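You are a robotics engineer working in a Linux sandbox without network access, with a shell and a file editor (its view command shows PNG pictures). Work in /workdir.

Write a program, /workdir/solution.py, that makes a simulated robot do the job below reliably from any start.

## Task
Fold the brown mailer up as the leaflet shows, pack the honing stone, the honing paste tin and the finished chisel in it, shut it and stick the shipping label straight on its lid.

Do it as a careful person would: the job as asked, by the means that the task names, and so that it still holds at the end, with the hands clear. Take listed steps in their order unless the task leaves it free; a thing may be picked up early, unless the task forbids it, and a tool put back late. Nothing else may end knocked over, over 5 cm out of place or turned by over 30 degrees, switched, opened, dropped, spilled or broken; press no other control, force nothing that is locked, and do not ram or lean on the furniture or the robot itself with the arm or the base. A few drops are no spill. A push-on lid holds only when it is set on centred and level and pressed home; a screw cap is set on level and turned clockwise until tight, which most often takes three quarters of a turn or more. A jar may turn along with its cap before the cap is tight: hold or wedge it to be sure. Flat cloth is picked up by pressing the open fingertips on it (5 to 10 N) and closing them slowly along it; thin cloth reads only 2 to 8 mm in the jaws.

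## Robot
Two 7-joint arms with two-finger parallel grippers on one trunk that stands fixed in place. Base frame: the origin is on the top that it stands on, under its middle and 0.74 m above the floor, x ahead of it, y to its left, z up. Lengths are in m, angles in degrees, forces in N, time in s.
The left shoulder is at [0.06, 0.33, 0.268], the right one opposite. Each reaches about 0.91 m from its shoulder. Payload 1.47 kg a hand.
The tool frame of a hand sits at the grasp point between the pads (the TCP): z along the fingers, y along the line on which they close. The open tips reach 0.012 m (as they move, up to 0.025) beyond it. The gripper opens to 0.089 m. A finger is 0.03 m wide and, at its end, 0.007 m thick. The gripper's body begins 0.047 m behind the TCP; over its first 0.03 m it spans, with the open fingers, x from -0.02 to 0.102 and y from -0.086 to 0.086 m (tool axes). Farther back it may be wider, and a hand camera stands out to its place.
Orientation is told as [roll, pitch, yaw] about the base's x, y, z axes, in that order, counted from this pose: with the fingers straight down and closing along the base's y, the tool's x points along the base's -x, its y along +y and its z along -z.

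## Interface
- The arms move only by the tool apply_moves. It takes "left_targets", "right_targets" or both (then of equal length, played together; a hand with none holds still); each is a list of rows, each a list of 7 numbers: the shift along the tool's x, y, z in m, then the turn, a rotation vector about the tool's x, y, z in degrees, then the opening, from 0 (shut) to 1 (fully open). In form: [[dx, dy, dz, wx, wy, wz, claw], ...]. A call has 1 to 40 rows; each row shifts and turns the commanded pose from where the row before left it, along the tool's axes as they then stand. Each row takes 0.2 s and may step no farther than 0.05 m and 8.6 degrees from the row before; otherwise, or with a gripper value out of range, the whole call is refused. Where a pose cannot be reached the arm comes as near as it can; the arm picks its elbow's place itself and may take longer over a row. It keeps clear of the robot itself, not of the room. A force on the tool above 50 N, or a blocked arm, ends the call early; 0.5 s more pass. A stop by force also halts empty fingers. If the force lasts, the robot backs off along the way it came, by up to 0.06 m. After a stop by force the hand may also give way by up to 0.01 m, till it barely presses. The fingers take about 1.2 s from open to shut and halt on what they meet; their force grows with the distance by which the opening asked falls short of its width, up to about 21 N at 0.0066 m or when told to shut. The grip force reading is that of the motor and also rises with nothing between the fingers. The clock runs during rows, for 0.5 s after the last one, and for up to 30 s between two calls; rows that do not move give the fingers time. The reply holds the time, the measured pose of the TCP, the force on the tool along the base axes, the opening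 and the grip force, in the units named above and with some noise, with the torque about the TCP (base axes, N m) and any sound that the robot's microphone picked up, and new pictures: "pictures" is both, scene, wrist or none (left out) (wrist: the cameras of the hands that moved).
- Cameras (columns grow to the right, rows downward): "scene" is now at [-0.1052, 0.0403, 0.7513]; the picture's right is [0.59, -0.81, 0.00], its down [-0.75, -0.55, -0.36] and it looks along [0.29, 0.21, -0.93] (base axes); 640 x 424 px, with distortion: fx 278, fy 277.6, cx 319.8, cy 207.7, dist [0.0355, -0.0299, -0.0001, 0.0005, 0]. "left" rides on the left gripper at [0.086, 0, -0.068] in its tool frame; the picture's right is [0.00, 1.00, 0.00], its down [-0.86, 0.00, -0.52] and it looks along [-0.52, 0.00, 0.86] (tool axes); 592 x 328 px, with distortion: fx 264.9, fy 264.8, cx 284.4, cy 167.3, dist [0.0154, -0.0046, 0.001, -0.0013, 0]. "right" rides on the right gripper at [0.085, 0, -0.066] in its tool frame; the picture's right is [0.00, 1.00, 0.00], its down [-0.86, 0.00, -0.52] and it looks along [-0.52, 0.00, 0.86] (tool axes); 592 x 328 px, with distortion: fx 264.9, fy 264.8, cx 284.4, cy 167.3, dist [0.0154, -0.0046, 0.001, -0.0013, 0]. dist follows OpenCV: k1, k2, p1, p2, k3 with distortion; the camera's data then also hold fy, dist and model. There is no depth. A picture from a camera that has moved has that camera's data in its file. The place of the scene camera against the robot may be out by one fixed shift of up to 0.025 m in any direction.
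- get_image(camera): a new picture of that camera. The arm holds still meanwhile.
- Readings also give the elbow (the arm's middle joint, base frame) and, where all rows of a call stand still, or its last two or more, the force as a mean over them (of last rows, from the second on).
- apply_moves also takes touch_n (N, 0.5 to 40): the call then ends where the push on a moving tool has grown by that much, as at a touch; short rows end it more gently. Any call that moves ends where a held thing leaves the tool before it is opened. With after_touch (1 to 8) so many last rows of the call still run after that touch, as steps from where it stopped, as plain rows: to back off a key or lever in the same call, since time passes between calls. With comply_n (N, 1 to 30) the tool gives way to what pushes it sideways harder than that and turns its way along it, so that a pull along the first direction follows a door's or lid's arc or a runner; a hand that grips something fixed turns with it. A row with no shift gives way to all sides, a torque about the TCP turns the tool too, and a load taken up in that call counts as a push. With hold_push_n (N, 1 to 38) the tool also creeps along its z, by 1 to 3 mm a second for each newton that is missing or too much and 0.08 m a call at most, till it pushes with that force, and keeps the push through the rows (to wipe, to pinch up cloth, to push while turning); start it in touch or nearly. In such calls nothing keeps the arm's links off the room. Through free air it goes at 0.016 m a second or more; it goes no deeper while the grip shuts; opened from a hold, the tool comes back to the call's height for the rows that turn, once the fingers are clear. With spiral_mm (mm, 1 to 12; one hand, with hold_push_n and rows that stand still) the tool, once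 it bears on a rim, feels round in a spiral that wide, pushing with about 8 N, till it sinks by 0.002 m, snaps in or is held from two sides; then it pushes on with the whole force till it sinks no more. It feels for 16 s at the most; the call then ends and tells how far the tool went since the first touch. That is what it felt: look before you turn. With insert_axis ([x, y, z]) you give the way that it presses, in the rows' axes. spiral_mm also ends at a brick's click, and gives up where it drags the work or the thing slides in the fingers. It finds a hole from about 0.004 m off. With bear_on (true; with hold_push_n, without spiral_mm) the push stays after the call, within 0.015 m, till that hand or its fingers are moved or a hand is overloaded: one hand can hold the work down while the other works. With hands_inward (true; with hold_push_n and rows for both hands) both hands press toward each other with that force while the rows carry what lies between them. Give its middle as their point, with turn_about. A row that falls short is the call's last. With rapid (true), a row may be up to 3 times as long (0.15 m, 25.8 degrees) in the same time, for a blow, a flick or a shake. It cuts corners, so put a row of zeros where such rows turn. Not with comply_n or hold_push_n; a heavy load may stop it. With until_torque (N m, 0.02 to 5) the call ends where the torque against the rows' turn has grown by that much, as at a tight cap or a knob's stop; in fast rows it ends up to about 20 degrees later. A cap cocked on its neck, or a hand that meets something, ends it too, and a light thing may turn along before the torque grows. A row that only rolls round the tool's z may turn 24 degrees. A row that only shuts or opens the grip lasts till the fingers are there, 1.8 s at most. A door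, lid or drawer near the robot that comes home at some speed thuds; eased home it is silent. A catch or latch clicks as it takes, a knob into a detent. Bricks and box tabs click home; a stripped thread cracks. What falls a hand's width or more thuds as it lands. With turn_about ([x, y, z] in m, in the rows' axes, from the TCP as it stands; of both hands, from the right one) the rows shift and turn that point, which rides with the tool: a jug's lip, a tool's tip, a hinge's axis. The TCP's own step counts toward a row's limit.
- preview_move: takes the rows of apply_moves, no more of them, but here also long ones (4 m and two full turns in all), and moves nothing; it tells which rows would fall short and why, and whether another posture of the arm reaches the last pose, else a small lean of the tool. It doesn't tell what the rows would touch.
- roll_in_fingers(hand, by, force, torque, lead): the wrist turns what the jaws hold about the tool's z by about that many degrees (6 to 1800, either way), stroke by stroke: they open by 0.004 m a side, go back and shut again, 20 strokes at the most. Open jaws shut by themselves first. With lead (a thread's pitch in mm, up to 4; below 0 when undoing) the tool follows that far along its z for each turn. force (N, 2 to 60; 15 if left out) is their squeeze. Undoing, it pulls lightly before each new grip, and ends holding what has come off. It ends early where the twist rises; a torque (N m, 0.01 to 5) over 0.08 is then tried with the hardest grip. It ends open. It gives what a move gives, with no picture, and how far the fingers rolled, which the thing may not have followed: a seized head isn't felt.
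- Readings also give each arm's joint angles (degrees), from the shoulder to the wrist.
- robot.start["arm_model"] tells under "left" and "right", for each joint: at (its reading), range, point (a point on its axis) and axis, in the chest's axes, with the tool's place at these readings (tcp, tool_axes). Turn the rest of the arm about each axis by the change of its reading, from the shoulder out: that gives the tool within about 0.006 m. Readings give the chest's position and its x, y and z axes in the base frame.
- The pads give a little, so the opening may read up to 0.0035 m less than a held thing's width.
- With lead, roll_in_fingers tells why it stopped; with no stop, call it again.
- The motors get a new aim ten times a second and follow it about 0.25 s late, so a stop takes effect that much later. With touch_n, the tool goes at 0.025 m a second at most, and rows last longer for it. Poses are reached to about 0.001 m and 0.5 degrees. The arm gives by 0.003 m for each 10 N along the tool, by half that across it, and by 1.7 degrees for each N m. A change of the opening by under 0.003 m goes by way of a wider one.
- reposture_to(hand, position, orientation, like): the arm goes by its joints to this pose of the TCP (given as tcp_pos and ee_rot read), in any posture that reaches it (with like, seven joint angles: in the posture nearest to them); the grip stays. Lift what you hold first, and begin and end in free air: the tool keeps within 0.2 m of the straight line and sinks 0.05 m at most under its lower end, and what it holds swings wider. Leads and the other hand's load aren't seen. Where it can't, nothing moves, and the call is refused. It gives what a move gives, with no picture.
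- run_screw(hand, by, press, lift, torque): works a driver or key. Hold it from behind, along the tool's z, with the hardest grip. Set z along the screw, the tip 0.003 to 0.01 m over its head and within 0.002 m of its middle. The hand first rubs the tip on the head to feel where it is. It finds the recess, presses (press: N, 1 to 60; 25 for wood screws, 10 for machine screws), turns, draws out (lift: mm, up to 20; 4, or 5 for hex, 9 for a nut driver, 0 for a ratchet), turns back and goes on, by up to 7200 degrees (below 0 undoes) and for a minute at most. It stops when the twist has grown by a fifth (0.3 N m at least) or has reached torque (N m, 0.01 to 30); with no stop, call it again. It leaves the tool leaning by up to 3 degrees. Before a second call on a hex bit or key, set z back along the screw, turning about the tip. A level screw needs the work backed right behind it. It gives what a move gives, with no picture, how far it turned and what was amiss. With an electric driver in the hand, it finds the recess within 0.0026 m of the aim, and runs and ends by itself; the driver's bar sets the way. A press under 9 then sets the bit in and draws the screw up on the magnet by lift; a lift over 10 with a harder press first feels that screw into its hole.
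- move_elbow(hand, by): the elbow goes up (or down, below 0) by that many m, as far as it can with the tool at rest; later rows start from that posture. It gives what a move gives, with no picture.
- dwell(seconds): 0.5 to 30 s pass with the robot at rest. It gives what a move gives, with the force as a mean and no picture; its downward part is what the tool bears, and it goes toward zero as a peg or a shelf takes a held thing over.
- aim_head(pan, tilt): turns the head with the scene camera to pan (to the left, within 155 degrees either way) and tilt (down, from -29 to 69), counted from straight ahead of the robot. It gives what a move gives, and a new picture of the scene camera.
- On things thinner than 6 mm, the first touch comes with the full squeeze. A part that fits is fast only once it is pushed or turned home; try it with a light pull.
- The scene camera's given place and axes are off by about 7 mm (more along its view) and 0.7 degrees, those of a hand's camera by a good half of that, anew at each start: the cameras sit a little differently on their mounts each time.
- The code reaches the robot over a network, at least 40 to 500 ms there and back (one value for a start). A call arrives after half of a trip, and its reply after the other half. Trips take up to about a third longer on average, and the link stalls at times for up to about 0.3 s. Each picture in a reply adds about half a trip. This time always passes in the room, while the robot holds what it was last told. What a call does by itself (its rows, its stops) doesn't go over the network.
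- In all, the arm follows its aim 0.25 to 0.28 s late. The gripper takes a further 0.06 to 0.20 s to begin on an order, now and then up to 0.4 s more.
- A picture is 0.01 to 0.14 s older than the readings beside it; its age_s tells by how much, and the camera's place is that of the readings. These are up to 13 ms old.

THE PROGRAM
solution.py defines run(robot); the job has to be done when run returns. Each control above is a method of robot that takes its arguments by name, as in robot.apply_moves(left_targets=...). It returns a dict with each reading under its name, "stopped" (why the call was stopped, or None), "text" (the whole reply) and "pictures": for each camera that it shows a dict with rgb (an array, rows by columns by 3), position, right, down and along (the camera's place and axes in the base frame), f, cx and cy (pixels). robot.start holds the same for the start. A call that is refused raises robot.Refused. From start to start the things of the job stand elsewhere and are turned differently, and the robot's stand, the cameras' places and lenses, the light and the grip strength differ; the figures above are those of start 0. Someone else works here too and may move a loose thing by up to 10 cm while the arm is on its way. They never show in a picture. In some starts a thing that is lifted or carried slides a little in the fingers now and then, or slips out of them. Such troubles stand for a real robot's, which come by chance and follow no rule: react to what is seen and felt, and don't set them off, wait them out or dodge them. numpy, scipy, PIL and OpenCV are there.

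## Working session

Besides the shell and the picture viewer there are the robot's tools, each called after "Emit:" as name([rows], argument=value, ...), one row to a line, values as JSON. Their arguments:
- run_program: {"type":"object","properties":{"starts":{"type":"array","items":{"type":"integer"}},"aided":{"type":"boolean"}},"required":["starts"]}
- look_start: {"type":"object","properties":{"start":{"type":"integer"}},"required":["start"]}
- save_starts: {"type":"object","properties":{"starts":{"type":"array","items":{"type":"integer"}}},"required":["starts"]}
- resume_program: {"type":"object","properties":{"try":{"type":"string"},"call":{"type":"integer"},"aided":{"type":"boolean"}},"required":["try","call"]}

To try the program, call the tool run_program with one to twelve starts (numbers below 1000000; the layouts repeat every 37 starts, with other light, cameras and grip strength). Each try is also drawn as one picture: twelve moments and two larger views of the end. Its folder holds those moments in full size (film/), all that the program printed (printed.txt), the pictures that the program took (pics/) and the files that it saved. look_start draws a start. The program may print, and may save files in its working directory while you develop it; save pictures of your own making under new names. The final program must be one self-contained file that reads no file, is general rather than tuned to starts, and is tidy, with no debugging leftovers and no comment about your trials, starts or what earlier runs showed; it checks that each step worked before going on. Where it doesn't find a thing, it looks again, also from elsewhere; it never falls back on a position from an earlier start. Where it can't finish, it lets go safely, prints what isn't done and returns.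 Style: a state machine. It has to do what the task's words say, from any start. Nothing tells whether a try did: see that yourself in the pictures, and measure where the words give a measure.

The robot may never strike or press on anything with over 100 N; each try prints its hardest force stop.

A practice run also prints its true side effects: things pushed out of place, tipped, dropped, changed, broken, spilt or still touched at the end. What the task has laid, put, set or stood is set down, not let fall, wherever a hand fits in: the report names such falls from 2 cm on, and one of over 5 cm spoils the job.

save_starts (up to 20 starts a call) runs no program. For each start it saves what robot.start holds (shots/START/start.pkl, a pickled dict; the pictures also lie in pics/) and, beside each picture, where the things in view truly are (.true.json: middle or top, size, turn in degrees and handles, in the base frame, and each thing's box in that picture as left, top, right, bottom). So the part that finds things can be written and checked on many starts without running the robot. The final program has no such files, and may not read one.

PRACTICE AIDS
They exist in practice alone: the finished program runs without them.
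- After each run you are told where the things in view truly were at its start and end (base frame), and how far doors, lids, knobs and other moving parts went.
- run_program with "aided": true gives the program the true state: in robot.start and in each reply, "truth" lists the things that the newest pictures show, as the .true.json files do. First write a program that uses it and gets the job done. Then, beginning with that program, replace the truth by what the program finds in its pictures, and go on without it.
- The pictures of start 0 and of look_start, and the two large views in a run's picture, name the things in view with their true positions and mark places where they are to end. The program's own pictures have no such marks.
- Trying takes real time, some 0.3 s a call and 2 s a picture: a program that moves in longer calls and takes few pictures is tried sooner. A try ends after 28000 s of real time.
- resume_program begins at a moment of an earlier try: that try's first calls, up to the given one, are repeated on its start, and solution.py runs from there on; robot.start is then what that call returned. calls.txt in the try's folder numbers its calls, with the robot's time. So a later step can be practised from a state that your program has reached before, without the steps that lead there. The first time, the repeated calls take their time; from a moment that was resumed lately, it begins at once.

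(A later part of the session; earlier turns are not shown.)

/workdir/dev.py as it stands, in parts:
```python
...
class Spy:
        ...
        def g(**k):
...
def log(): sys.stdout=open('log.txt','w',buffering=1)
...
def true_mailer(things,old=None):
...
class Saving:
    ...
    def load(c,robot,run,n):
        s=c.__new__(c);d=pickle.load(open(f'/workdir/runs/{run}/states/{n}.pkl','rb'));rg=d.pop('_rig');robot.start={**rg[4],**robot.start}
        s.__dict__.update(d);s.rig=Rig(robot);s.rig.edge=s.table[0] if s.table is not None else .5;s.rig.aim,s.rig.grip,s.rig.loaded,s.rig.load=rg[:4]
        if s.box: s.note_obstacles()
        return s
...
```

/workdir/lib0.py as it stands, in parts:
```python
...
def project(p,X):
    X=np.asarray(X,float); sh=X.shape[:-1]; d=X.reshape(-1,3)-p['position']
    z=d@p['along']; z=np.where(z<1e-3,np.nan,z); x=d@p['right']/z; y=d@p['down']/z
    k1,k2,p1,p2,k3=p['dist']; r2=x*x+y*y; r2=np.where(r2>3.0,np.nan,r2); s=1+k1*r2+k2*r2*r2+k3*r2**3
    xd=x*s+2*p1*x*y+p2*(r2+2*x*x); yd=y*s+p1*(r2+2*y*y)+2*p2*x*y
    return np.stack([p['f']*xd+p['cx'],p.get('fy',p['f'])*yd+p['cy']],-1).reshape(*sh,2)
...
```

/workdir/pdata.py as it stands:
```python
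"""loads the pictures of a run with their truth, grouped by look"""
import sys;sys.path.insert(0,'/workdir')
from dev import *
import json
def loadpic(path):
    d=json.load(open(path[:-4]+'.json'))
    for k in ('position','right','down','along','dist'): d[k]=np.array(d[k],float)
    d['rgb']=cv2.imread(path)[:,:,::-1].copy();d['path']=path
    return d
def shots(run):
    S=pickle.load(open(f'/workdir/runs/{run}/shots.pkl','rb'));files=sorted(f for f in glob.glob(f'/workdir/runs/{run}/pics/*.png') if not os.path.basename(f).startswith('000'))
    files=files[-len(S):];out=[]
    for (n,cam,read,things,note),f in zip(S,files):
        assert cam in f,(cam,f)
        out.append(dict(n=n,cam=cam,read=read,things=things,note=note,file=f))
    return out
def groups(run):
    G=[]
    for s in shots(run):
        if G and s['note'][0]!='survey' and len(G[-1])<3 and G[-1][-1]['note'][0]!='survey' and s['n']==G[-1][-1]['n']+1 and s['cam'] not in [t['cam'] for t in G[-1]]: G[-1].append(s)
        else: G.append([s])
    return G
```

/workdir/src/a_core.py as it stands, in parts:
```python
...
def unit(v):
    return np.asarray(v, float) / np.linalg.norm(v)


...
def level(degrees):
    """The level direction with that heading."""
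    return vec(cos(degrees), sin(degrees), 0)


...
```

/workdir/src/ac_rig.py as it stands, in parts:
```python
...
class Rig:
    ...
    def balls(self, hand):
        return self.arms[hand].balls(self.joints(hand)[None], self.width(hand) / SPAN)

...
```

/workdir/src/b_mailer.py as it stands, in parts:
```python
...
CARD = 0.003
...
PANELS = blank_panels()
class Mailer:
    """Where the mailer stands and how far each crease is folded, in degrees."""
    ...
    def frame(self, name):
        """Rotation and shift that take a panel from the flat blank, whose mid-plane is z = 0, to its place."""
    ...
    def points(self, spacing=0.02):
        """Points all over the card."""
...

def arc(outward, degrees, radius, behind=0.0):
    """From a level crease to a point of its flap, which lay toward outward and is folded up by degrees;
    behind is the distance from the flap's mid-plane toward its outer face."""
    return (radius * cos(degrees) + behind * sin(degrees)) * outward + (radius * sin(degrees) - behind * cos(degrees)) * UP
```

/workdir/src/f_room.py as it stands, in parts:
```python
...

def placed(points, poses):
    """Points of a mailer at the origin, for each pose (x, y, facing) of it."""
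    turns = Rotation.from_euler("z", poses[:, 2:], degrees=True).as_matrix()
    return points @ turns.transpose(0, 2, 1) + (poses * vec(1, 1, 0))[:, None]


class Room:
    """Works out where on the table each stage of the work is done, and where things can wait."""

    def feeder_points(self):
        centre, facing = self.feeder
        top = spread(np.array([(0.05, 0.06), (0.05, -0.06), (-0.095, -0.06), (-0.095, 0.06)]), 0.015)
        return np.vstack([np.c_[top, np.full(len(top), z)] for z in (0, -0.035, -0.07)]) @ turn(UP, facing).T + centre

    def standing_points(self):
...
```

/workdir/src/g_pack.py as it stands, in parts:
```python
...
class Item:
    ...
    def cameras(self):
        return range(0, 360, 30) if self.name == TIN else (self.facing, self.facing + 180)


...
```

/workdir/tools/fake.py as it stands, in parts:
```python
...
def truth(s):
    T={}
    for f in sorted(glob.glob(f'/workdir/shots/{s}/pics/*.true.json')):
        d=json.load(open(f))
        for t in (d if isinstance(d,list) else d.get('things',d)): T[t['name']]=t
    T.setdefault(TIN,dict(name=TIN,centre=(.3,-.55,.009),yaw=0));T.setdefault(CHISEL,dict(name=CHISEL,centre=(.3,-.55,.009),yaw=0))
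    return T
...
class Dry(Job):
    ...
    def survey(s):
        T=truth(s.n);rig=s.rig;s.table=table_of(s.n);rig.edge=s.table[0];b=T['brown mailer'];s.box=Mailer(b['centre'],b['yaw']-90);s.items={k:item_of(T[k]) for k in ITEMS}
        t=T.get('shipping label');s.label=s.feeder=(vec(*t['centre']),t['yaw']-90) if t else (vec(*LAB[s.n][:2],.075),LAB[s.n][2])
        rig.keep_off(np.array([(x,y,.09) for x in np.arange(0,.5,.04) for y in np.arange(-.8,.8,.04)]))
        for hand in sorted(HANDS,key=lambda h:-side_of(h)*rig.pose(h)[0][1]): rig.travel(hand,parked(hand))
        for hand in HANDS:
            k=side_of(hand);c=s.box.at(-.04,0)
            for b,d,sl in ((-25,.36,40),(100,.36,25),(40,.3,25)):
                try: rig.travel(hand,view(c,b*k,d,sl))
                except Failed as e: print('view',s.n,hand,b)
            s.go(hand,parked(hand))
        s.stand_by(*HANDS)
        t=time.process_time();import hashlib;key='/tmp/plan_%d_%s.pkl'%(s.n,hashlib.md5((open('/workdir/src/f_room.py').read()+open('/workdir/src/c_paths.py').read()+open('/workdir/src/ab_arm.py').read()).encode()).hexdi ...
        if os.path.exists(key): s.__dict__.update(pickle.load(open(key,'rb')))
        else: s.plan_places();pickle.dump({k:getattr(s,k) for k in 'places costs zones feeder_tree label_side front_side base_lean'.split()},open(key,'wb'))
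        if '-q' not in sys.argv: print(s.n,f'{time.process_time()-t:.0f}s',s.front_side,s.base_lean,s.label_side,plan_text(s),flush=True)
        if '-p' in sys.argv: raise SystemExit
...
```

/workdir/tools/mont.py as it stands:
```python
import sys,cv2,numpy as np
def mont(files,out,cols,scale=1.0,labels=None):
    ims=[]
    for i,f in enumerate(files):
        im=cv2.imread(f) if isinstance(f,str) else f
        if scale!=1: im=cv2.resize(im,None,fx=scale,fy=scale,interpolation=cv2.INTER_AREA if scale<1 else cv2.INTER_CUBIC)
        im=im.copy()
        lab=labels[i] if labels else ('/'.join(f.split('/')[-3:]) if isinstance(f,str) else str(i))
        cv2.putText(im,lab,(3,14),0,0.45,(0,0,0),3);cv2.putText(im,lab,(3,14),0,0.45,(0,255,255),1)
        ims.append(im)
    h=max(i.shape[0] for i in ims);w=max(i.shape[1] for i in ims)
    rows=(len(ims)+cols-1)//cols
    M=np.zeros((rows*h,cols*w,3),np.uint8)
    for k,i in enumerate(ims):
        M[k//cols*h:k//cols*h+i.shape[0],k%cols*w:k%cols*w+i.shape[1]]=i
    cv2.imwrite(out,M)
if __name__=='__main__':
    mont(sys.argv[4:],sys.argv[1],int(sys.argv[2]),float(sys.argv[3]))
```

View /tmp/m.png

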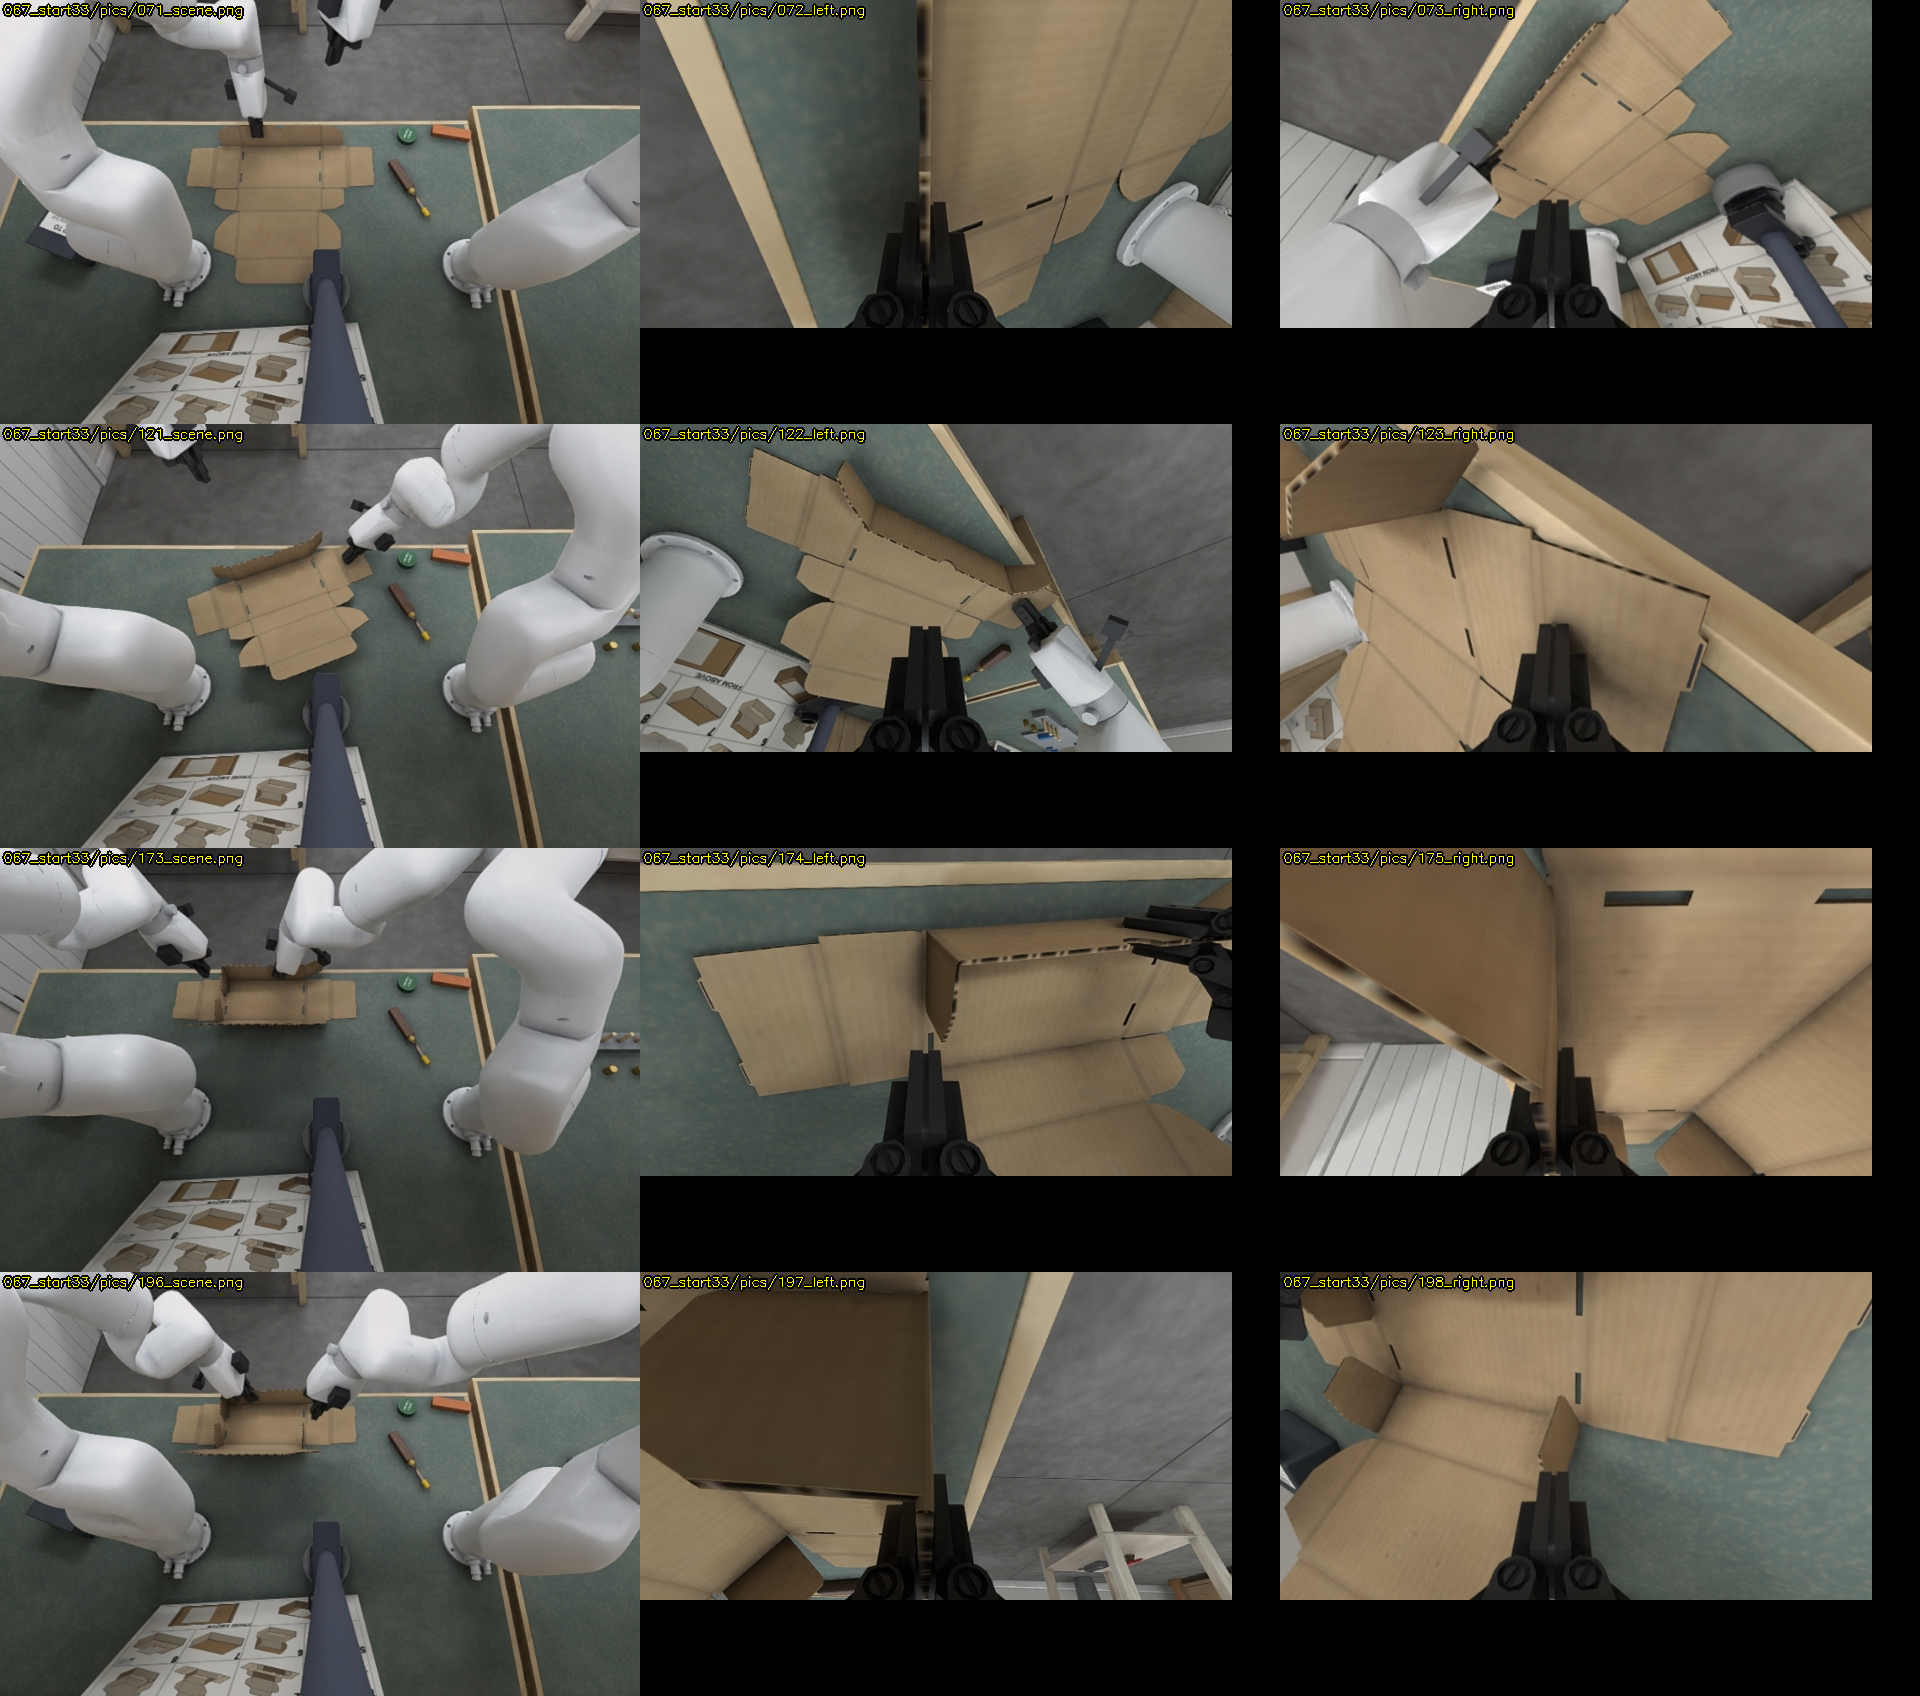

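```bash
cd /workdir; python3 - <<'EOF'
from pdata import *
sys.path.insert(0,'tools');from mont import mont
G=groups('067_start33');H=groups('068_start33');print([(i,g[0]['n'],g[0]['note'][0]) for i,g in enumerate(H)])
def crop(s):
    im=cv2.imread(s['file'])
    return cv2.resize(im[60:224,130:426],None,fx=2,fy=2,interpolation=cv2.INTER_CUBIC) if s['cam']=='scene' else im
mont([crop(s) for g in [G[i] for i in (33,40,47,57)]+[H[3]] for s in sorted(g,key=lambda s:s['cam'])],'/tmp/m.png',3,0.9)
EOF
```

```text
[(0, 3, 'look'), (1, 10, 'look'), (2, 19, 'look'), (3, 33, 'look'), (4, 37, 'label'), (5, 48, 'look'), (6, 53, 'label'), (7, 69, 'label'), (8, 94, 'label'), (9, 97, 'look')]
```

View /tmp/m.png

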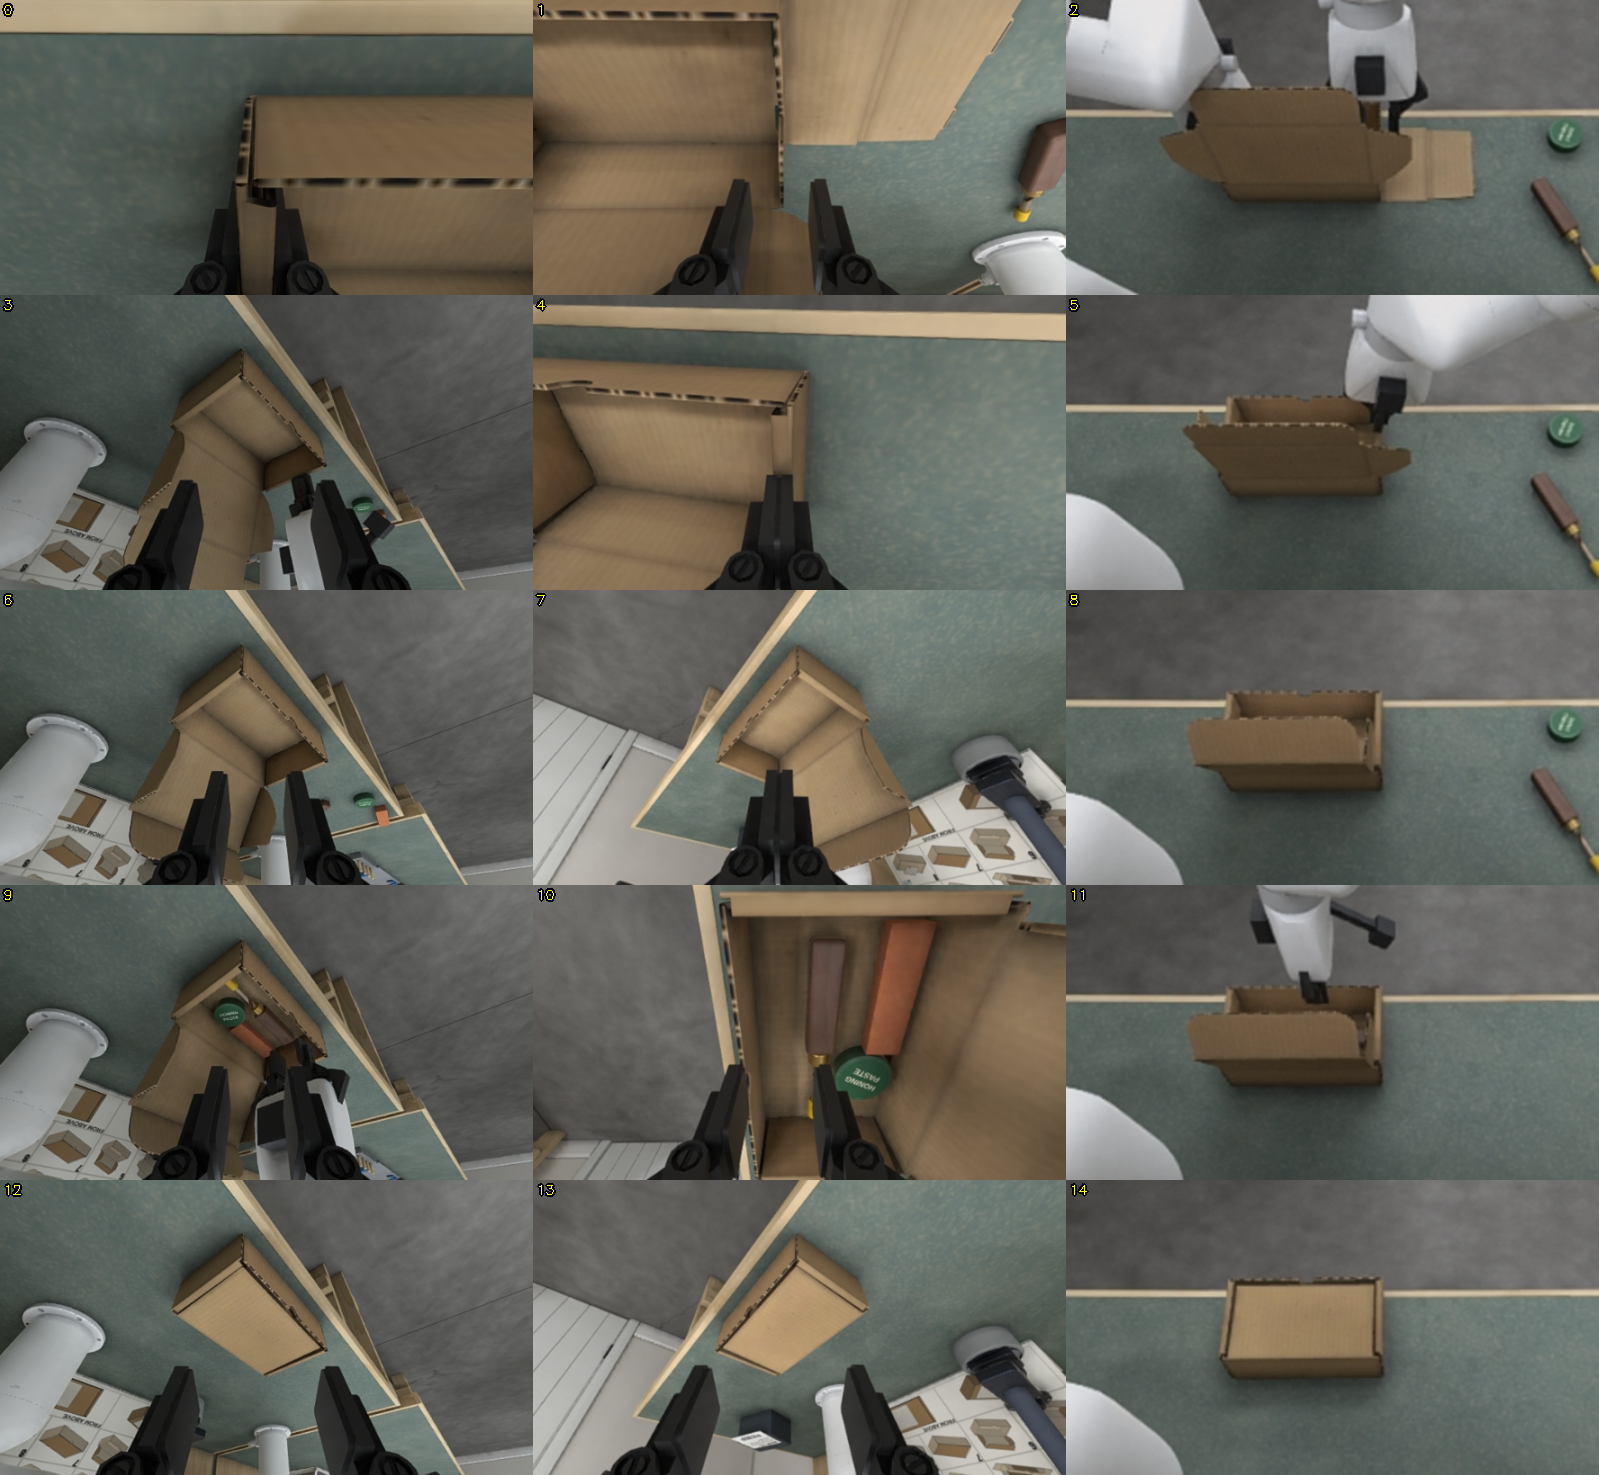

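```bash
cd /workdir; cat > /tmp/col.py <<'EOF'
import sys;sys.path.insert(0,'/workdir');sys.path.insert(0,'/workdir/tools')
from pdata import *
from fake import truth
import lib0
out={}
def add(k,v): out.setdefault(k,[]).append(v)
for n in range(37):
    T=truth(n);b=T['brown mailer'];box=Mailer(b['centre'],b['yaw']-90)
    for cam in ('scene','left','right'):
        p=loadpic(f'shots/{n}/pics/000_{cam}.png');im=cv2.GaussianBlur(p['rgb'].astype(np.float32),(0,0),.7)+4
        F=np.dstack([np.log(im[...,0]/im[...,1]),np.log(im[...,1]/im[...,2]),im.mean(2)])
        def at(P):
            uv=lib0.project(p,P);ok=np.isfinite(uv).all(-1)&(uv[:,0]>0)&(uv[:,0]<im.shape[1]-1)&(uv[:,1]>0)&(uv[:,1]<im.shape[0]-1)
            return F[uv[ok,1].round().astype(int),uv[ok,0].round().astype(int)]
        c=at(np.array([box.at(x,y) for x in np.linspace(-.2,.08,20) for y in np.linspace(-.07,.07,10)]));c=c[c[:,0]>.1]
        g=at(np.array([(x,y,0) for x in np.linspace(0.05,.33,20) for y in np.linspace(-.3,.6,40)]));g=g[g[:,0]<-.08]
        if len(c)>30: add('card '+cam[0],np.median(c,0))
        if len(g)>30: add('green '+cam[0],np.median(g,0))
        if len(c)>30 and len(g)>30: add('card-green',np.median(c,0)-np.median(g,0))
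        if len(g)>30:
          for name,key in((STONE,lambda f:f[:,0]),(TIN,lambda f:-f[:,0]),(CHISEL,lambda f:f[:,0]-f[:,1]),('cap',lambda f:f[:,1])):
            t=T.get(name if name!='cap' else CHISEL)
            if 'size' not in t: continue
            c0=vec(*t['centre'])+level(t['yaw'])*{CHISEL:-.04,'cap':.075}.get(name,0)
            f=at(np.array([c0+(x,y,0) for x in np.linspace(-.025,.025,26) for y in np.linspace(-.025,.025,26)]))
            if len(f)>600:
                top=f[np.argsort(-key(f))[:150 if name!='cap' else 25]];add(name[-5:]+' -green',np.median(top,0)-np.median(g,0)*(1,1,0))
for k,v in out.items():
    v=np.array(v);print(f'{k:14}',len(v),*[np.percentile(v[:,i],[0,10,50,90,100]).round(2 if i<2 else 0) for i in range(3)])
EOF
python3 /tmp/col.py; python3 - <<'EOF'
import sys;sys.path.insert(0,'/workdir/tools')
from mont import mont
mont([f'/workdir/shots/{n}/pics/000_scene.png' for n in (1,3,6,11,12,13,17,20,26,28,30,35)],'/tmp/m.png',4,.62)
EOF
```

```text
card s         35 [0.11 0.11 0.14 0.18 0.2 ] [0.17 0.22 0.25 0.29 0.33] [104. 118. 142. 159. 176.]
green s        34 [-0.16 -0.15 -0.11 -0.09 -0.09] [-0.03  0.02  0.05  0.09  0.13] [ 77.  81. 102. 124. 130.]
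card-green     38 [0.24 0.24 0.25 0.26 0.27] [0.16 0.18 0.19 0.2  0.21] [18. 25. 36. 49. 59.]
stone -green   34 [0.09 0.12 0.57 0.6  0.61] [-0.07 -0.03  0.31  0.36  0.4 ] [ 56.  70. 124. 165. 177.]
e tin -green   35 [-0.36 -0.31 -0.26  0.1   0.14] [-0.08 -0.06  0.16  0.2   0.22] [ 53.  68. 105. 191. 242.]
hisel -green   35 [0.09 0.11 0.29 0.32 0.33] [-0.08 -0.05  0.04  0.06  0.08] [ 56.  78. 109. 136. 189.]
cap -green     36 [0.09 0.13 0.26 0.29 0.31] [-0.06  0.01  0.87  1.    1.13] [ 87.  97. 130. 160. 183.]
card l         7 [0.11 0.11 0.13 0.15 0.16] [0.21 0.22 0.23 0.26 0.27] [134. 136. 165. 183. 195.]
green l        12 [-0.2  -0.17 -0.14 -0.11 -0.1 ] [-0.02  0.03  0.06  0.07  0.08] [ 99. 100. 120. 128. 138.]
card r         9 [0.11 0.11 0.12 0.17 0.17] [0.19 0.2  0.25 0.27 0.3 ] [145. 146. 168. 192. 202.]
green r        5 [-0.16 -0.16 -0.14 -0.13 -0.13] [-0.01 -0.01  0.02  0.03  0.03] [113. 113. 121. 147. 158.]
```

View /tmp/m.png

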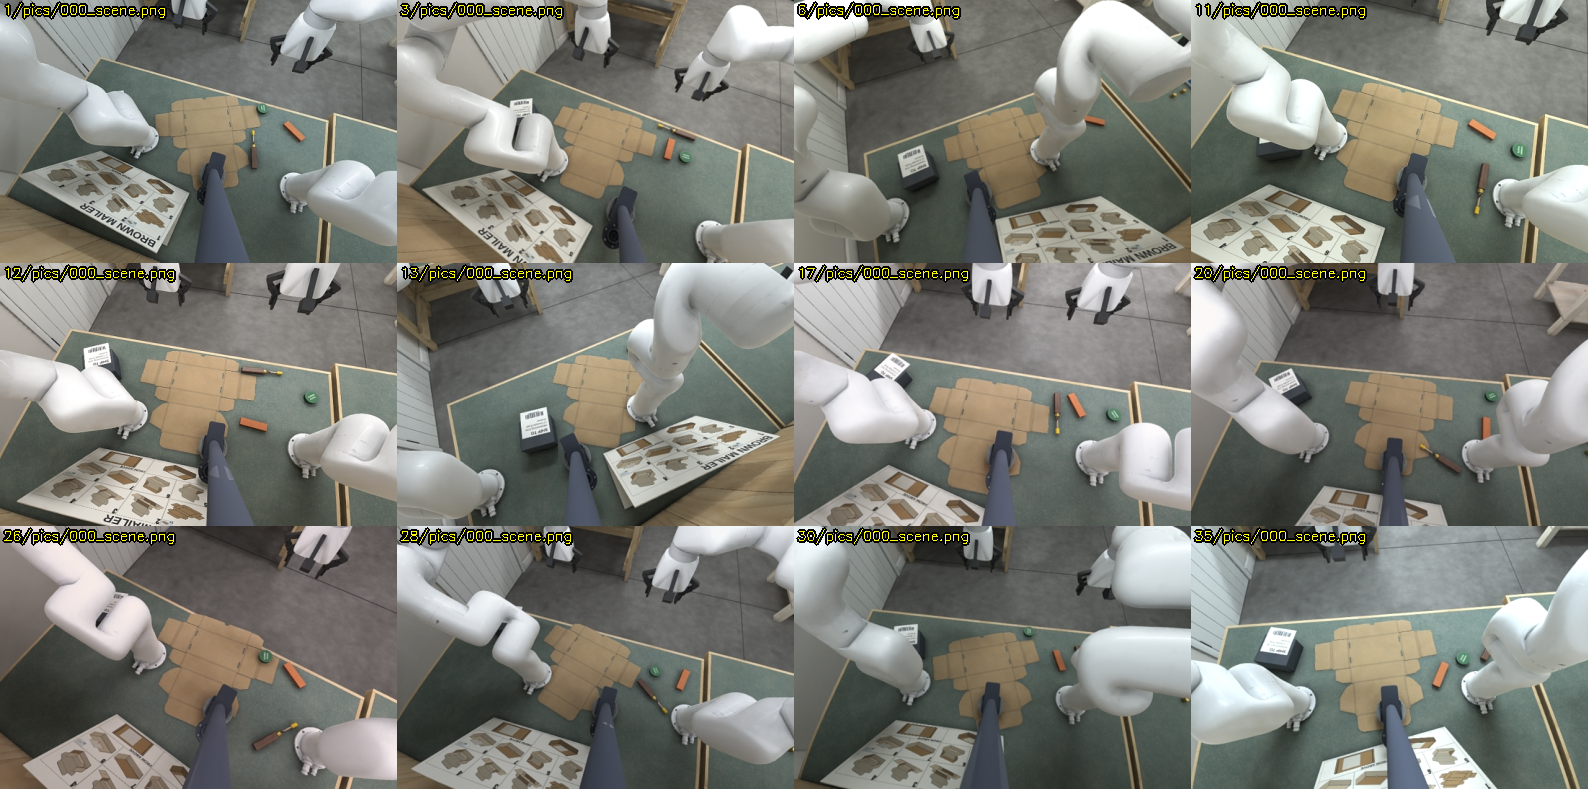

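```bash
cd /workdir; cat > src/bb_vision.py <<'EOF'


# ---------------------------------------------------------------- pictures

TABLE_HUE = vec(-0.13, 0.05)        # a hue is (log red/green, log green/blue); the table's green sets the white balance
FEET_BALLS = np.array([(x, y, z, 0.058) for x, y, top in ((-0.014, 0, 0.15), (0.06, 0.33, 0.3), (0.06, -0.33, 0.3))
                       for z in np.arange(0.02, top, 0.04)])


def ramp(values, low, high):
    return np.clip((values - low) / (high - low), 0, 1)


def lookup(layer, pixels):
    """A layer's values between its pixels; nought outside it."""
    flat = np.clip(pixels, -9, 9999).astype(np.float32).reshape(-1, 2)
    rows = np.resize(flat, (len(flat) // 1024 + 1, 1024, 2))
    found = cv2.remap(layer, rows, None, cv2.INTER_LINEAR)
    return found.reshape(-1, *layer.shape[2:])[:len(flat)].reshape(*pixels.shape[:-1], *layer.shape[2:])


class Camera:
    """What has been learnt about one camera: its colour cast, and the shift and turn, in its own axes, by which it
    sits off its given place."""

    def __init__(self, shift_doubt, turn_doubt):
        self.cast, self.offset = np.zeros(2), np.zeros(6)
        self.doubt = np.r_[shift_doubt, np.full(3, np.radians(turn_doubt))]


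class Picture:
    """A picture without distortion or colour cast. Balls (centre, radius) tell where the robot may hide things."""

    def __init__(self, camera, shot, balls):
        self.camera, self.given = camera, (vec(*shot["position"]), np.array([shot["right"], shot["down"], shot["along"]]).T)
        self.focus, self.middle = vec(shot["f"], shot["fy"]), vec(shot["cx"], shot["cy"])
        lens = np.c_[np.vstack([np.diag(self.focus), (0, 0)]), np.r_[self.middle, 1]]
        rgb = cv2.GaussianBlur(cv2.undistort(shot["rgb"], lens, vec(*shot["dist"])).astype(np.float32), (0, 0), 0.6) + 4
        hue, self.light = np.log(rgb[..., :2] / rgb[..., 1:]), rgb.mean(2)
        for tolerance in (0.07, 0.04):
            table = hue[(np.abs(hue - camera.cast - TABLE_HUE) < (tolerance, 2 * tolerance)).all(2) & (self.light > 65)]
            if len(table) > 0.08 * self.light.size:
                camera.cast = np.median(table, 0) - TABLE_HUE
        self.hue = (hue - camera.cast).astype(np.float32)
        self.warmth = np.clip(self.hue[..., 0] + 0.5 * self.hue[..., 1], -0.1, 0.24)
        self.black = ramp(self.light, 62, 48) * ramp(np.abs(self.hue).sum(2), 0.3, 0.18)
        self.layers = np.dstack([self.warmth, np.log(self.light), 1 - self.black])
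        self.aim()
        self.robot = np.zeros_like(self.light)
        depths = (balls[:, :3] - self.eye) @ self.axes[:, 2]
        for k in np.argsort(-depths):
            if depths[k] > balls[k, 3] + 0.02:
                radius = self.focus[0] * balls[k, 3] * np.linalg.norm(balls[k, :3] - self.eye) / depths[k] ** 2
                cv2.circle(self.robot, self.project(balls[k, :3]).astype(int).tolist(), int(min(radius, 400)), 1 / depths[k], -1)

    def aim(self):
        position, axes = self.given
        self.eye = position + axes @ self.camera.offset[:3]
        self.axes = axes @ Rotation.from_rotvec(self.camera.offset[3:]).as_matrix()

    def project(self, points):
        local = (points - self.eye) @ self.axes
        return np.where(local[..., 2:] > 0.02, local[..., :2] / np.maximum(local[..., 2:], 0.02) * self.focus + self.middle, -99)

    def on_level(self, pixels, height):
        rays = np.c_[(pixels - self.middle) / self.focus, np.ones(len(pixels))] @ self.axes.T
        return self.eye + rays * (height - self.eye[2]) / np.minimum(rays[:, 2:], -0.01)

    def shows(self, points):
        """Which points lie in the picture with nothing of the robot before them."""
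        pixels = self.project(points)
        inside = ((pixels > 4) & (pixels < np.array(self.light.shape[::-1]) - 5)).all(-1)
        return inside & (lookup(self.robot, pixels) * ((points - self.eye) @ self.axes[:, 2] + 0.01) < 1)


# ---------------------------------------------------------------- fitting the mailer to its edges

NAMES = list(PANELS)
RIM_STEP = 0.008


def rim_samples():
    """Points all along the outline of each panel: their panel, place, and the direction out of the panel."""
    found = []
    for number, (*_, outline) in enumerate(PANELS.values()):
        for a, b in zip(outline, np.roll(outline, -1, 0)):
            out, count = unit((b - a)[::-1] * (1, -1)), round(np.linalg.norm(b - a) / RIM_STEP)
            out *= np.sign(out @ (a - outline.mean(0)))
            found += [(number, *(a + (b - a) * (k + 0.5) / count), 0, *out, 0) for k in range(count)]
    found = np.array(found)
    return found[:, 0].astype(int), found[:, 1:4], found[:, 4:]


def carried_by(name):
    return [] if name == "base" else [name] + carried_by(PANELS[name][0])


RIM_PANEL, RIM_PLACE, RIM_OUT = rim_samples()
RIDES_ON = np.array([[crease in carried_by(name) for crease in NAMES[1:]] for name in NAMES])
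CREASE_PLACE = np.array([PANELS[name][1] for name in NAMES[1:]])
CREASE_AXIS = np.array([np.cross(PANELS[name][2], UP) for name in NAMES[1:]])
FENCES = np.array([np.resize(spatial.ConvexHull(PANELS[name][3]).equations, (12, 3)) for name in NAMES])


class Shape:
    """The panels and rims of a mailer in space."""

    def __init__(self, box):
        self.box = box
        self.turns, self.shifts = (np.array(part) for part in zip(*(box.frame(name) for name in NAMES)))
        turns = self.turns[RIM_PANEL]
        self.rims = (turns @ RIM_PLACE[..., None])[..., 0] + self.shifts[RIM_PANEL]
        self.outs, self.normals = (turns @ RIM_OUT[..., None])[..., 0], turns[..., 2]

    def hides(self, eye, points, beyond):
        """For each point and panel: whether the panel lies between the eye and a little beyond the point."""
        start, rays = ((eye - self.shifts)[:, None] @ self.turns), (points - eye) @ self.turns
        reach = -start[..., 2] / np.where(np.abs(rays[..., 2]) > 1e-9, rays[..., 2], 1e-9)
        hits = start[..., :2] + reach[..., None] * rays[..., :2]
        inside = (hits @ FENCES[..., :2].transpose(0, 2, 1) + FENCES[:, None, :, 2] < 0.0005).all(2)
        return (inside & (reach > 0) & (reach < 1 + beyond / np.linalg.norm(points - eye, axis=1))).T

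    def edges(self, picture, reach, among=True):
        """Looks for each rim that the picture should show, up to reach metres to its sides. Gives the rims' numbers,
        the way across each, how far that way it was found, how well, and how closely that can be told."""
        rays = self.rims - picture.eye
        across = np.cross(np.cross(self.outs, self.normals), rays)
        across *= (np.sign((across * self.outs).sum(1)) / np.linalg.norm(across, axis=1))[:, None]
        rims = self.rims + CARD / 2 * self.normals * np.sign((across * self.normals).sum(1))[:, None]
        seen = np.flatnonzero(picture.shows(rims) & among)
        hidden = self.hides(picture.eye, rims[seen] + 0.003 * across[seen], 0.008)
        hidden[np.arange(len(seen)), RIM_PANEL[seen]] = False
        seen = seen[~hidden.any(1)]
        pixels = picture.project(rims[seen])
        along = picture.project(rims[seen] + 1e-4 * np.cross(self.outs, self.normals)[seen]) - pixels
        along /= np.linalg.norm(along, axis=1, keepdims=True)
        normal = along[:, ::-1] * (1, -1)
        scale = ((picture.project(rims[seen] + 1e-4 * across[seen]) - pixels) * normal).sum(1) / 1e-4
        normal, scale = normal * np.sign(scale)[:, None], np.abs(scale)
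        parts, span = np.linspace(-1, 1, 21 if reach < 0.005 else 41), reach * scale + 1.2
        line = pixels[:, None] + (span[:, None] * parts)[..., None] * normal[:, None]
        inner, outer = (np.mean([lookup(picture.layers, line + (side * normal + aside * along)[:, None]) for aside in (-1.5, 0, 1.5)], 0)
                        for side in (-1.3, 1.3))
        outline = (inner[..., 0] - outer[..., 0]) / 0.2 * ramp(inner[..., 0], 0.05, 0.13)
        overlap = np.abs(inner[..., 1] - outer[..., 1]) / 0.5 * ramp(np.minimum(inner, outer)[..., 0], 0.08, 0.16)
        strength = np.maximum(outline, 0.7 * np.tanh(overlap / 0.7) - 0.1) * outer[..., 2]
        best = (strength * (1 - 0.5 * parts ** 2)).argmax(1)
        quality = np.minimum(strength[np.arange(len(seen)), best], 1) - (inner[..., 0].max(1) < -0.03)
        open_view = np.minimum(inner, outer)[:, len(parts) // 2, 2] > 0.4
        return tuple(part[open_view] for part in (seen, across[seen], span * parts[best] / scale, quality, np.hypot(0.6 / scale, 0.0007)))

    def support(self, pictures, among=True, reach=0.002):
        """For each panel: how much its rims in the pictures speak for it, and how many of them should be seen."""
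        votes = np.zeros((2, len(NAMES)))
        for picture in pictures:
            seen, _, _, quality, _ = self.edges(picture, reach, among)
            votes += [np.bincount(RIM_PANEL[seen], weights, len(NAMES)) for weights in (quality - 0.3, None)]
        return votes

    def slopes(self, seen, across):
        """How far those rims move that way per unit of the mailer's place, heading and folds."""
        rims = self.rims[seen]
        pivots = (self.turns[1:] @ CREASE_PLACE[..., None])[..., 0] + self.shifts[1:]
        axes = (self.turns[1:] @ CREASE_AXIS[..., None])[..., 0]
        folds = (np.cross(axes, rims[:, None] - pivots) * across[:, None]).sum(2) * RIDES_ON[RIM_PANEL[seen]]
        return np.c_[across[:, :2], np.radians(np.c_[np.cross(rims - self.box.centre, across)[:, 2], folds])]


def fit_mailer(box, pictures, doubts, reaches=(0.012, 0.008, 0.005, 0.003, 0.002, 0.002), cameras=()):
    """The mailer that fits the edges in the pictures best and is near this one, by the doubt that is given for each fold.
    The cameras that are named are moved to fit as well."""
    first = np.r_[box.centre[:2], box.facing, [box.folds[name] for name in NAMES[1:]], np.zeros(6 * len(cameras))]
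    doubt = np.concatenate([(0.02, 0.02, 8), [doubts[name] for name in NAMES[1:]], *(camera.doubt for camera in cameras)])
    values, own = first.copy(), len(NAMES) + 2
    values[own:] = np.ravel([camera.offset for camera in cameras])
    for reach in reaches:
        shape, found = Shape(box), []
        for picture in pictures:
            seen, across, off, quality, noise = shape.edges(picture, reach)
            slopes = np.c_[shape.slopes(seen, across), np.zeros((len(seen), 6 * len(cameras)))]
            if cameras:
                at = own + 6 * cameras.index(picture.camera)
                slopes[:, at:at + 6] = -np.c_[across @ picture.axes, np.cross(shape.rims[seen] - picture.eye, across) @ picture.axes]
            found.append((slopes, off, np.maximum(quality - 0.1, 0), np.hypot(noise, 0.15 * reach)))
        slopes, off, quality, noise = (np.concatenate(part) for part in zip(*found))
        change = np.zeros(len(values))
        for _ in range(4):
            weights = 0.25 * quality / (noise ** 2 + 0.4 * (off - slopes @ change) ** 2)
            change = np.linalg.solve(slopes.T * weights @ slopes + np.diag(doubt ** -2.0),
                                     slopes.T @ (weights * off) + (first - values) / doubt ** 2)
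        values += change
        box = Mailer(values[:2], values[2], dict(zip(NAMES[1:], values[3:own])))
        for camera, offset in zip(cameras, values[own:].reshape(-1, 6)):
            camera.offset = offset.copy()
        for picture in pictures:
            picture.aim()
    return box


def best_pose(points, weights, layers, guess, span, step):
    """The place and heading, within span of guess, at which weighted points gather most from layers: pairs of a
    picture and a layer of it. The search begins in steps of that many metres. Gives the pose and the mean gathered."""
    size = np.linalg.norm(points[:, :2], axis=1).max()
    poses, span = vec(*guess)[None], vec(*span)
    while step > 0.0004:
        steps = vec(step, step, np.degrees(step / size))
        grid = np.stack(np.meshgrid(*(s * np.arange(-(w // s), w // s + 1) for w, s in zip(span + 1e-9, steps))), -1).reshape(-1, 3)
        poses = (poses[:, None] + grid).reshape(-1, 3)
        scores = np.zeros(len(poses))
        for picture, layer in layers:
            blur = max(0.7, 0.5 * step * picture.focus[0] / np.linalg.norm(picture.eye - vec(*guess[:2], 0)))
            layer = cv2.GaussianBlur(layer, (0, 0), blur)
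            for at in range(0, len(poses), 2000):
                scores[at:at + 2000] += lookup(layer, picture.project(placed(points, poses[at:at + 2000]))) @ weights
        order = np.argsort(-scores)
        poses, span, step = poses[order[:3]], np.minimum(span, steps), step / 2
    return poses[0], scores.max() / np.abs(weights).sum()
EOF
python3 - <<'EOF'
import sys;sys.path.insert(0,'/workdir/tools')
from sub import sub
s=open('/workdir/src/f_room.py').read();a=s.index('def placed(');b=s.index('class Room')
fn=s[a:b];open('/workdir/src/f_room.py','w').write(s[:a]+s[b:])
sub('src/b_mailer.py','def arc(outward',fn.replace('Points of a mailer at the origin','Points of a thing at the origin')+'def arc(outward')
EOF
cat >> pdata.py <<'EOF'
START=pickle.load(open('/workdir/shots/33/start.pkl','rb'));ARMS={h:Arm(h,START) for h in HANDS}
def new_cams(): return {'scene':Camera((.015,.015,.017),.7),**{h:Camera((.003,.003,.005),.4) for h in HANDS}}
def picture(s,cams):
    B=[FEET_BALLS]
    for h in HANDS:
        c,r=ARMS[h].balls(np.radians(s['read'][h+'_joint angles'])[None],s['read'][h+'_gripper_width']/SPAN)
        B.append(np.c_[c[0],r][HAND_BALLS*(h==s['cam']):])
    sh=loadpic(s['file']);p=Picture(cams[s['cam']],sh,np.vstack(B));p.rgb=cv2.undistort(sh['rgb'],np.array([[sh['f'],0,sh['cx']],[0,sh['fy'],sh['cy']],[0,0,1]]),sh['dist']);return p
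def overlay(p,box,k=2,reach=.002):
    im=cv2.resize(p.rgb[:,:,::-1],None,fx=k,fy=k,interpolation=cv2.INTER_CUBIC);sh=Shape(box);seen,ac,off,q,_=sh.edges(p,reach)
    rims=sh.rims[seen]+CARD/2*sh.normals[seen]*np.sign((ac*sh.normals[seen]).sum(1))[:,None]
    for uv,qq in zip(p.project(rims),q): cv2.circle(im,tuple(np.round(((uv+.5)*k-.5)*4).astype(int).tolist()),5,(0,255,0) if qq>.5 else (0,255,255) if qq>.25 else (0,0,255),-1,cv2.LINE_AA,2)
    return im
def card_layer(p): return ((ramp(p.warmth,.08,.18)-ramp(p.warmth,-.02,-.08)-.3*(np.abs(p.warmth-.02)<.05)*(p.robot==0))*(1-p.black)).astype(np.float32)
def calibrate(run,verbose=True):
    G=groups(run);cams=new_cams();S=[g[0] for g in G if g[0]['note'][0]=='survey'];S+=G[len(S)];P=[picture(s,cams) for s in S];true=true_mailer(S[-3]['things'])
    pts=Mailer((0,0),0).points(.03);t=time.process_time()
    pose,sc=best_pose(pts,np.ones(len(pts)),[(p,card_layer(p)) for p,s in zip(P,S) if s['cam']=='scene'][:1],(.3,0,0),(.2,.5,180),.04)
    p2,s2=best_pose(pts,np.ones(len(pts)),[(p,card_layer(p)) for p,s in zip(P,S) if s['cam']!='scene'],pose,(.04,.04,6),.02)
    head=[p for p,s in zip(P,S) if s['cam']=='scene'];cams['scene'].offset[:3]=vec(*(p2-pose)[:2],0)@head[0].axes
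    for p in head: p.aim()
    box=fit_mailer(Mailer(p2[:2],p2[2]),P,{n:.01 for n in NAMES},(.012,.012,.008,.005,.003,.002,.002,.002),list(cams.values()))
    if verbose:
        print(run,f'{time.process_time()-t:.1f}s',pose,sc,p2,s2,'err',((box.centre-true.centre)*1e3).round(1),round(box.facing-true.facing,2))
        for k,c in cams.items(): print('  ',k,(c.offset[:3]*1e3).round(1),np.degrees(c.offset[3:]).round(2),c.cast)
    return cams,box,P,S
EOF
python3 - <<'EOF'
from pdata import *
sys.path.insert(0,'tools');from mont import mont
for r in (33,8,19,5):
    cams,box,P,S=calibrate(f'067_start{r}')
    if r==33:
        mont([overlay(P[i],box,2) for i in (2,3,5,7)],'/tmp/m.png',2,.75)
        X=box.at(0,0,CARD)+np.arange(.14,-.32,-.0004)[:,None,None]*box.x+np.arange(.26,-.005,-.0004)[None,:,None]*box.y
        ims=[]
        for sgn in (1,-1):
            Y=X-(1-sgn)*((X-box.centre)@box.y)[...,None]*box.y
            im=np.median([cv2.remap(p.rgb[:,:,::-1],p.project(Y).astype(np.float32),None,cv2.INTER_CUBIC) for p in P[3:9]],0).astype(np.uint8)
            for n,(*_,o) in PANELS.items(): cv2.polylines(im,[np.round(np.c_[(.26-o[:,1])/.0004,(.14-o[:,0])/.0004]).astype(int)],True,(255,0,0),1)
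            ims.append(im)
        cv2.imwrite('/tmp/o.png',np.hstack([ims[0],ims[1][:,::-1]]))
EOF
```

```text
067_start33 5.3s [ 0.3181  0.1019 -0.1153] 0.8721225029616132 [0.3231 0.1175 0.1153] 8.03762193541929 err [-0.   0.8  0. ] 0.05
   scene [-12.1  13.   20.1] [ 1.17 -0.31 -0.04] [0.0312 0.0093]
   left [-0.8  1.5  7.8] [ 0.08 -0.13  0.07] [0.0122 0.0099]
   right [3.9 2.5 3.8] [0.31 0.33 0.21] [0.0342 0.0228]
067_start8 5.3s [  0.1644   0.1181 -90.5386] 0.7627684386007889 [  0.1963   0.1069 -99.3041] 7.253396191035913 err [-33.8 -47.2   0. ] -130.82
   scene [  6.7 -13.  -20.5] [ 0.88  0.29 -0.54] [ 0.0082 -0.0289]
   left [-0.1  0.9 -2.6] [-0.35 -0.22 -0.02] [ 0.0127 -0.0396]
   right [ 3.3 -2.  -0.6] [ 0.22 -0.11  1.09] [-0.0184 -0.0422]
067_start19 4.9s [   0.1881   -0.27   -119.9492] 0.8039913325202196 [   0.2231   -0.2756 -130.2141] 6.33808636351861 err [-51.9 -18.4   0. ] -128.64
   scene [ -6.5  -5.1 -12.5] [0.78 0.25 0.13] [0. 0.]
   left [5.  2.6 2.6] [-0.12 -0.15 -0.08] [0.0612 0.0378]
   right [-0.9  0.5  2.6] [-0.28 -0.01  0.34] [0.0664 0.0599]
067_start5 5.5s [ 0.2119 -0.1794 18.9151] 0.8143497004428418 [ 0.225  -0.1644 20.0684] 7.634272111977437 err [0.6 0.8 0. ] -0.01
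   scene [-2.8 -6.5 11.8] [ 0.64 -0.22  0.56] [0.0503 0.0186]
   left [3.5 0.3 4.7] [-0.08  0.29 -0.01] [0.0398 0.0148]
   right [-3.4  4.1  8.5] [-0.03  0.15 -0.02] [ 0.0016 -0.0061]
```

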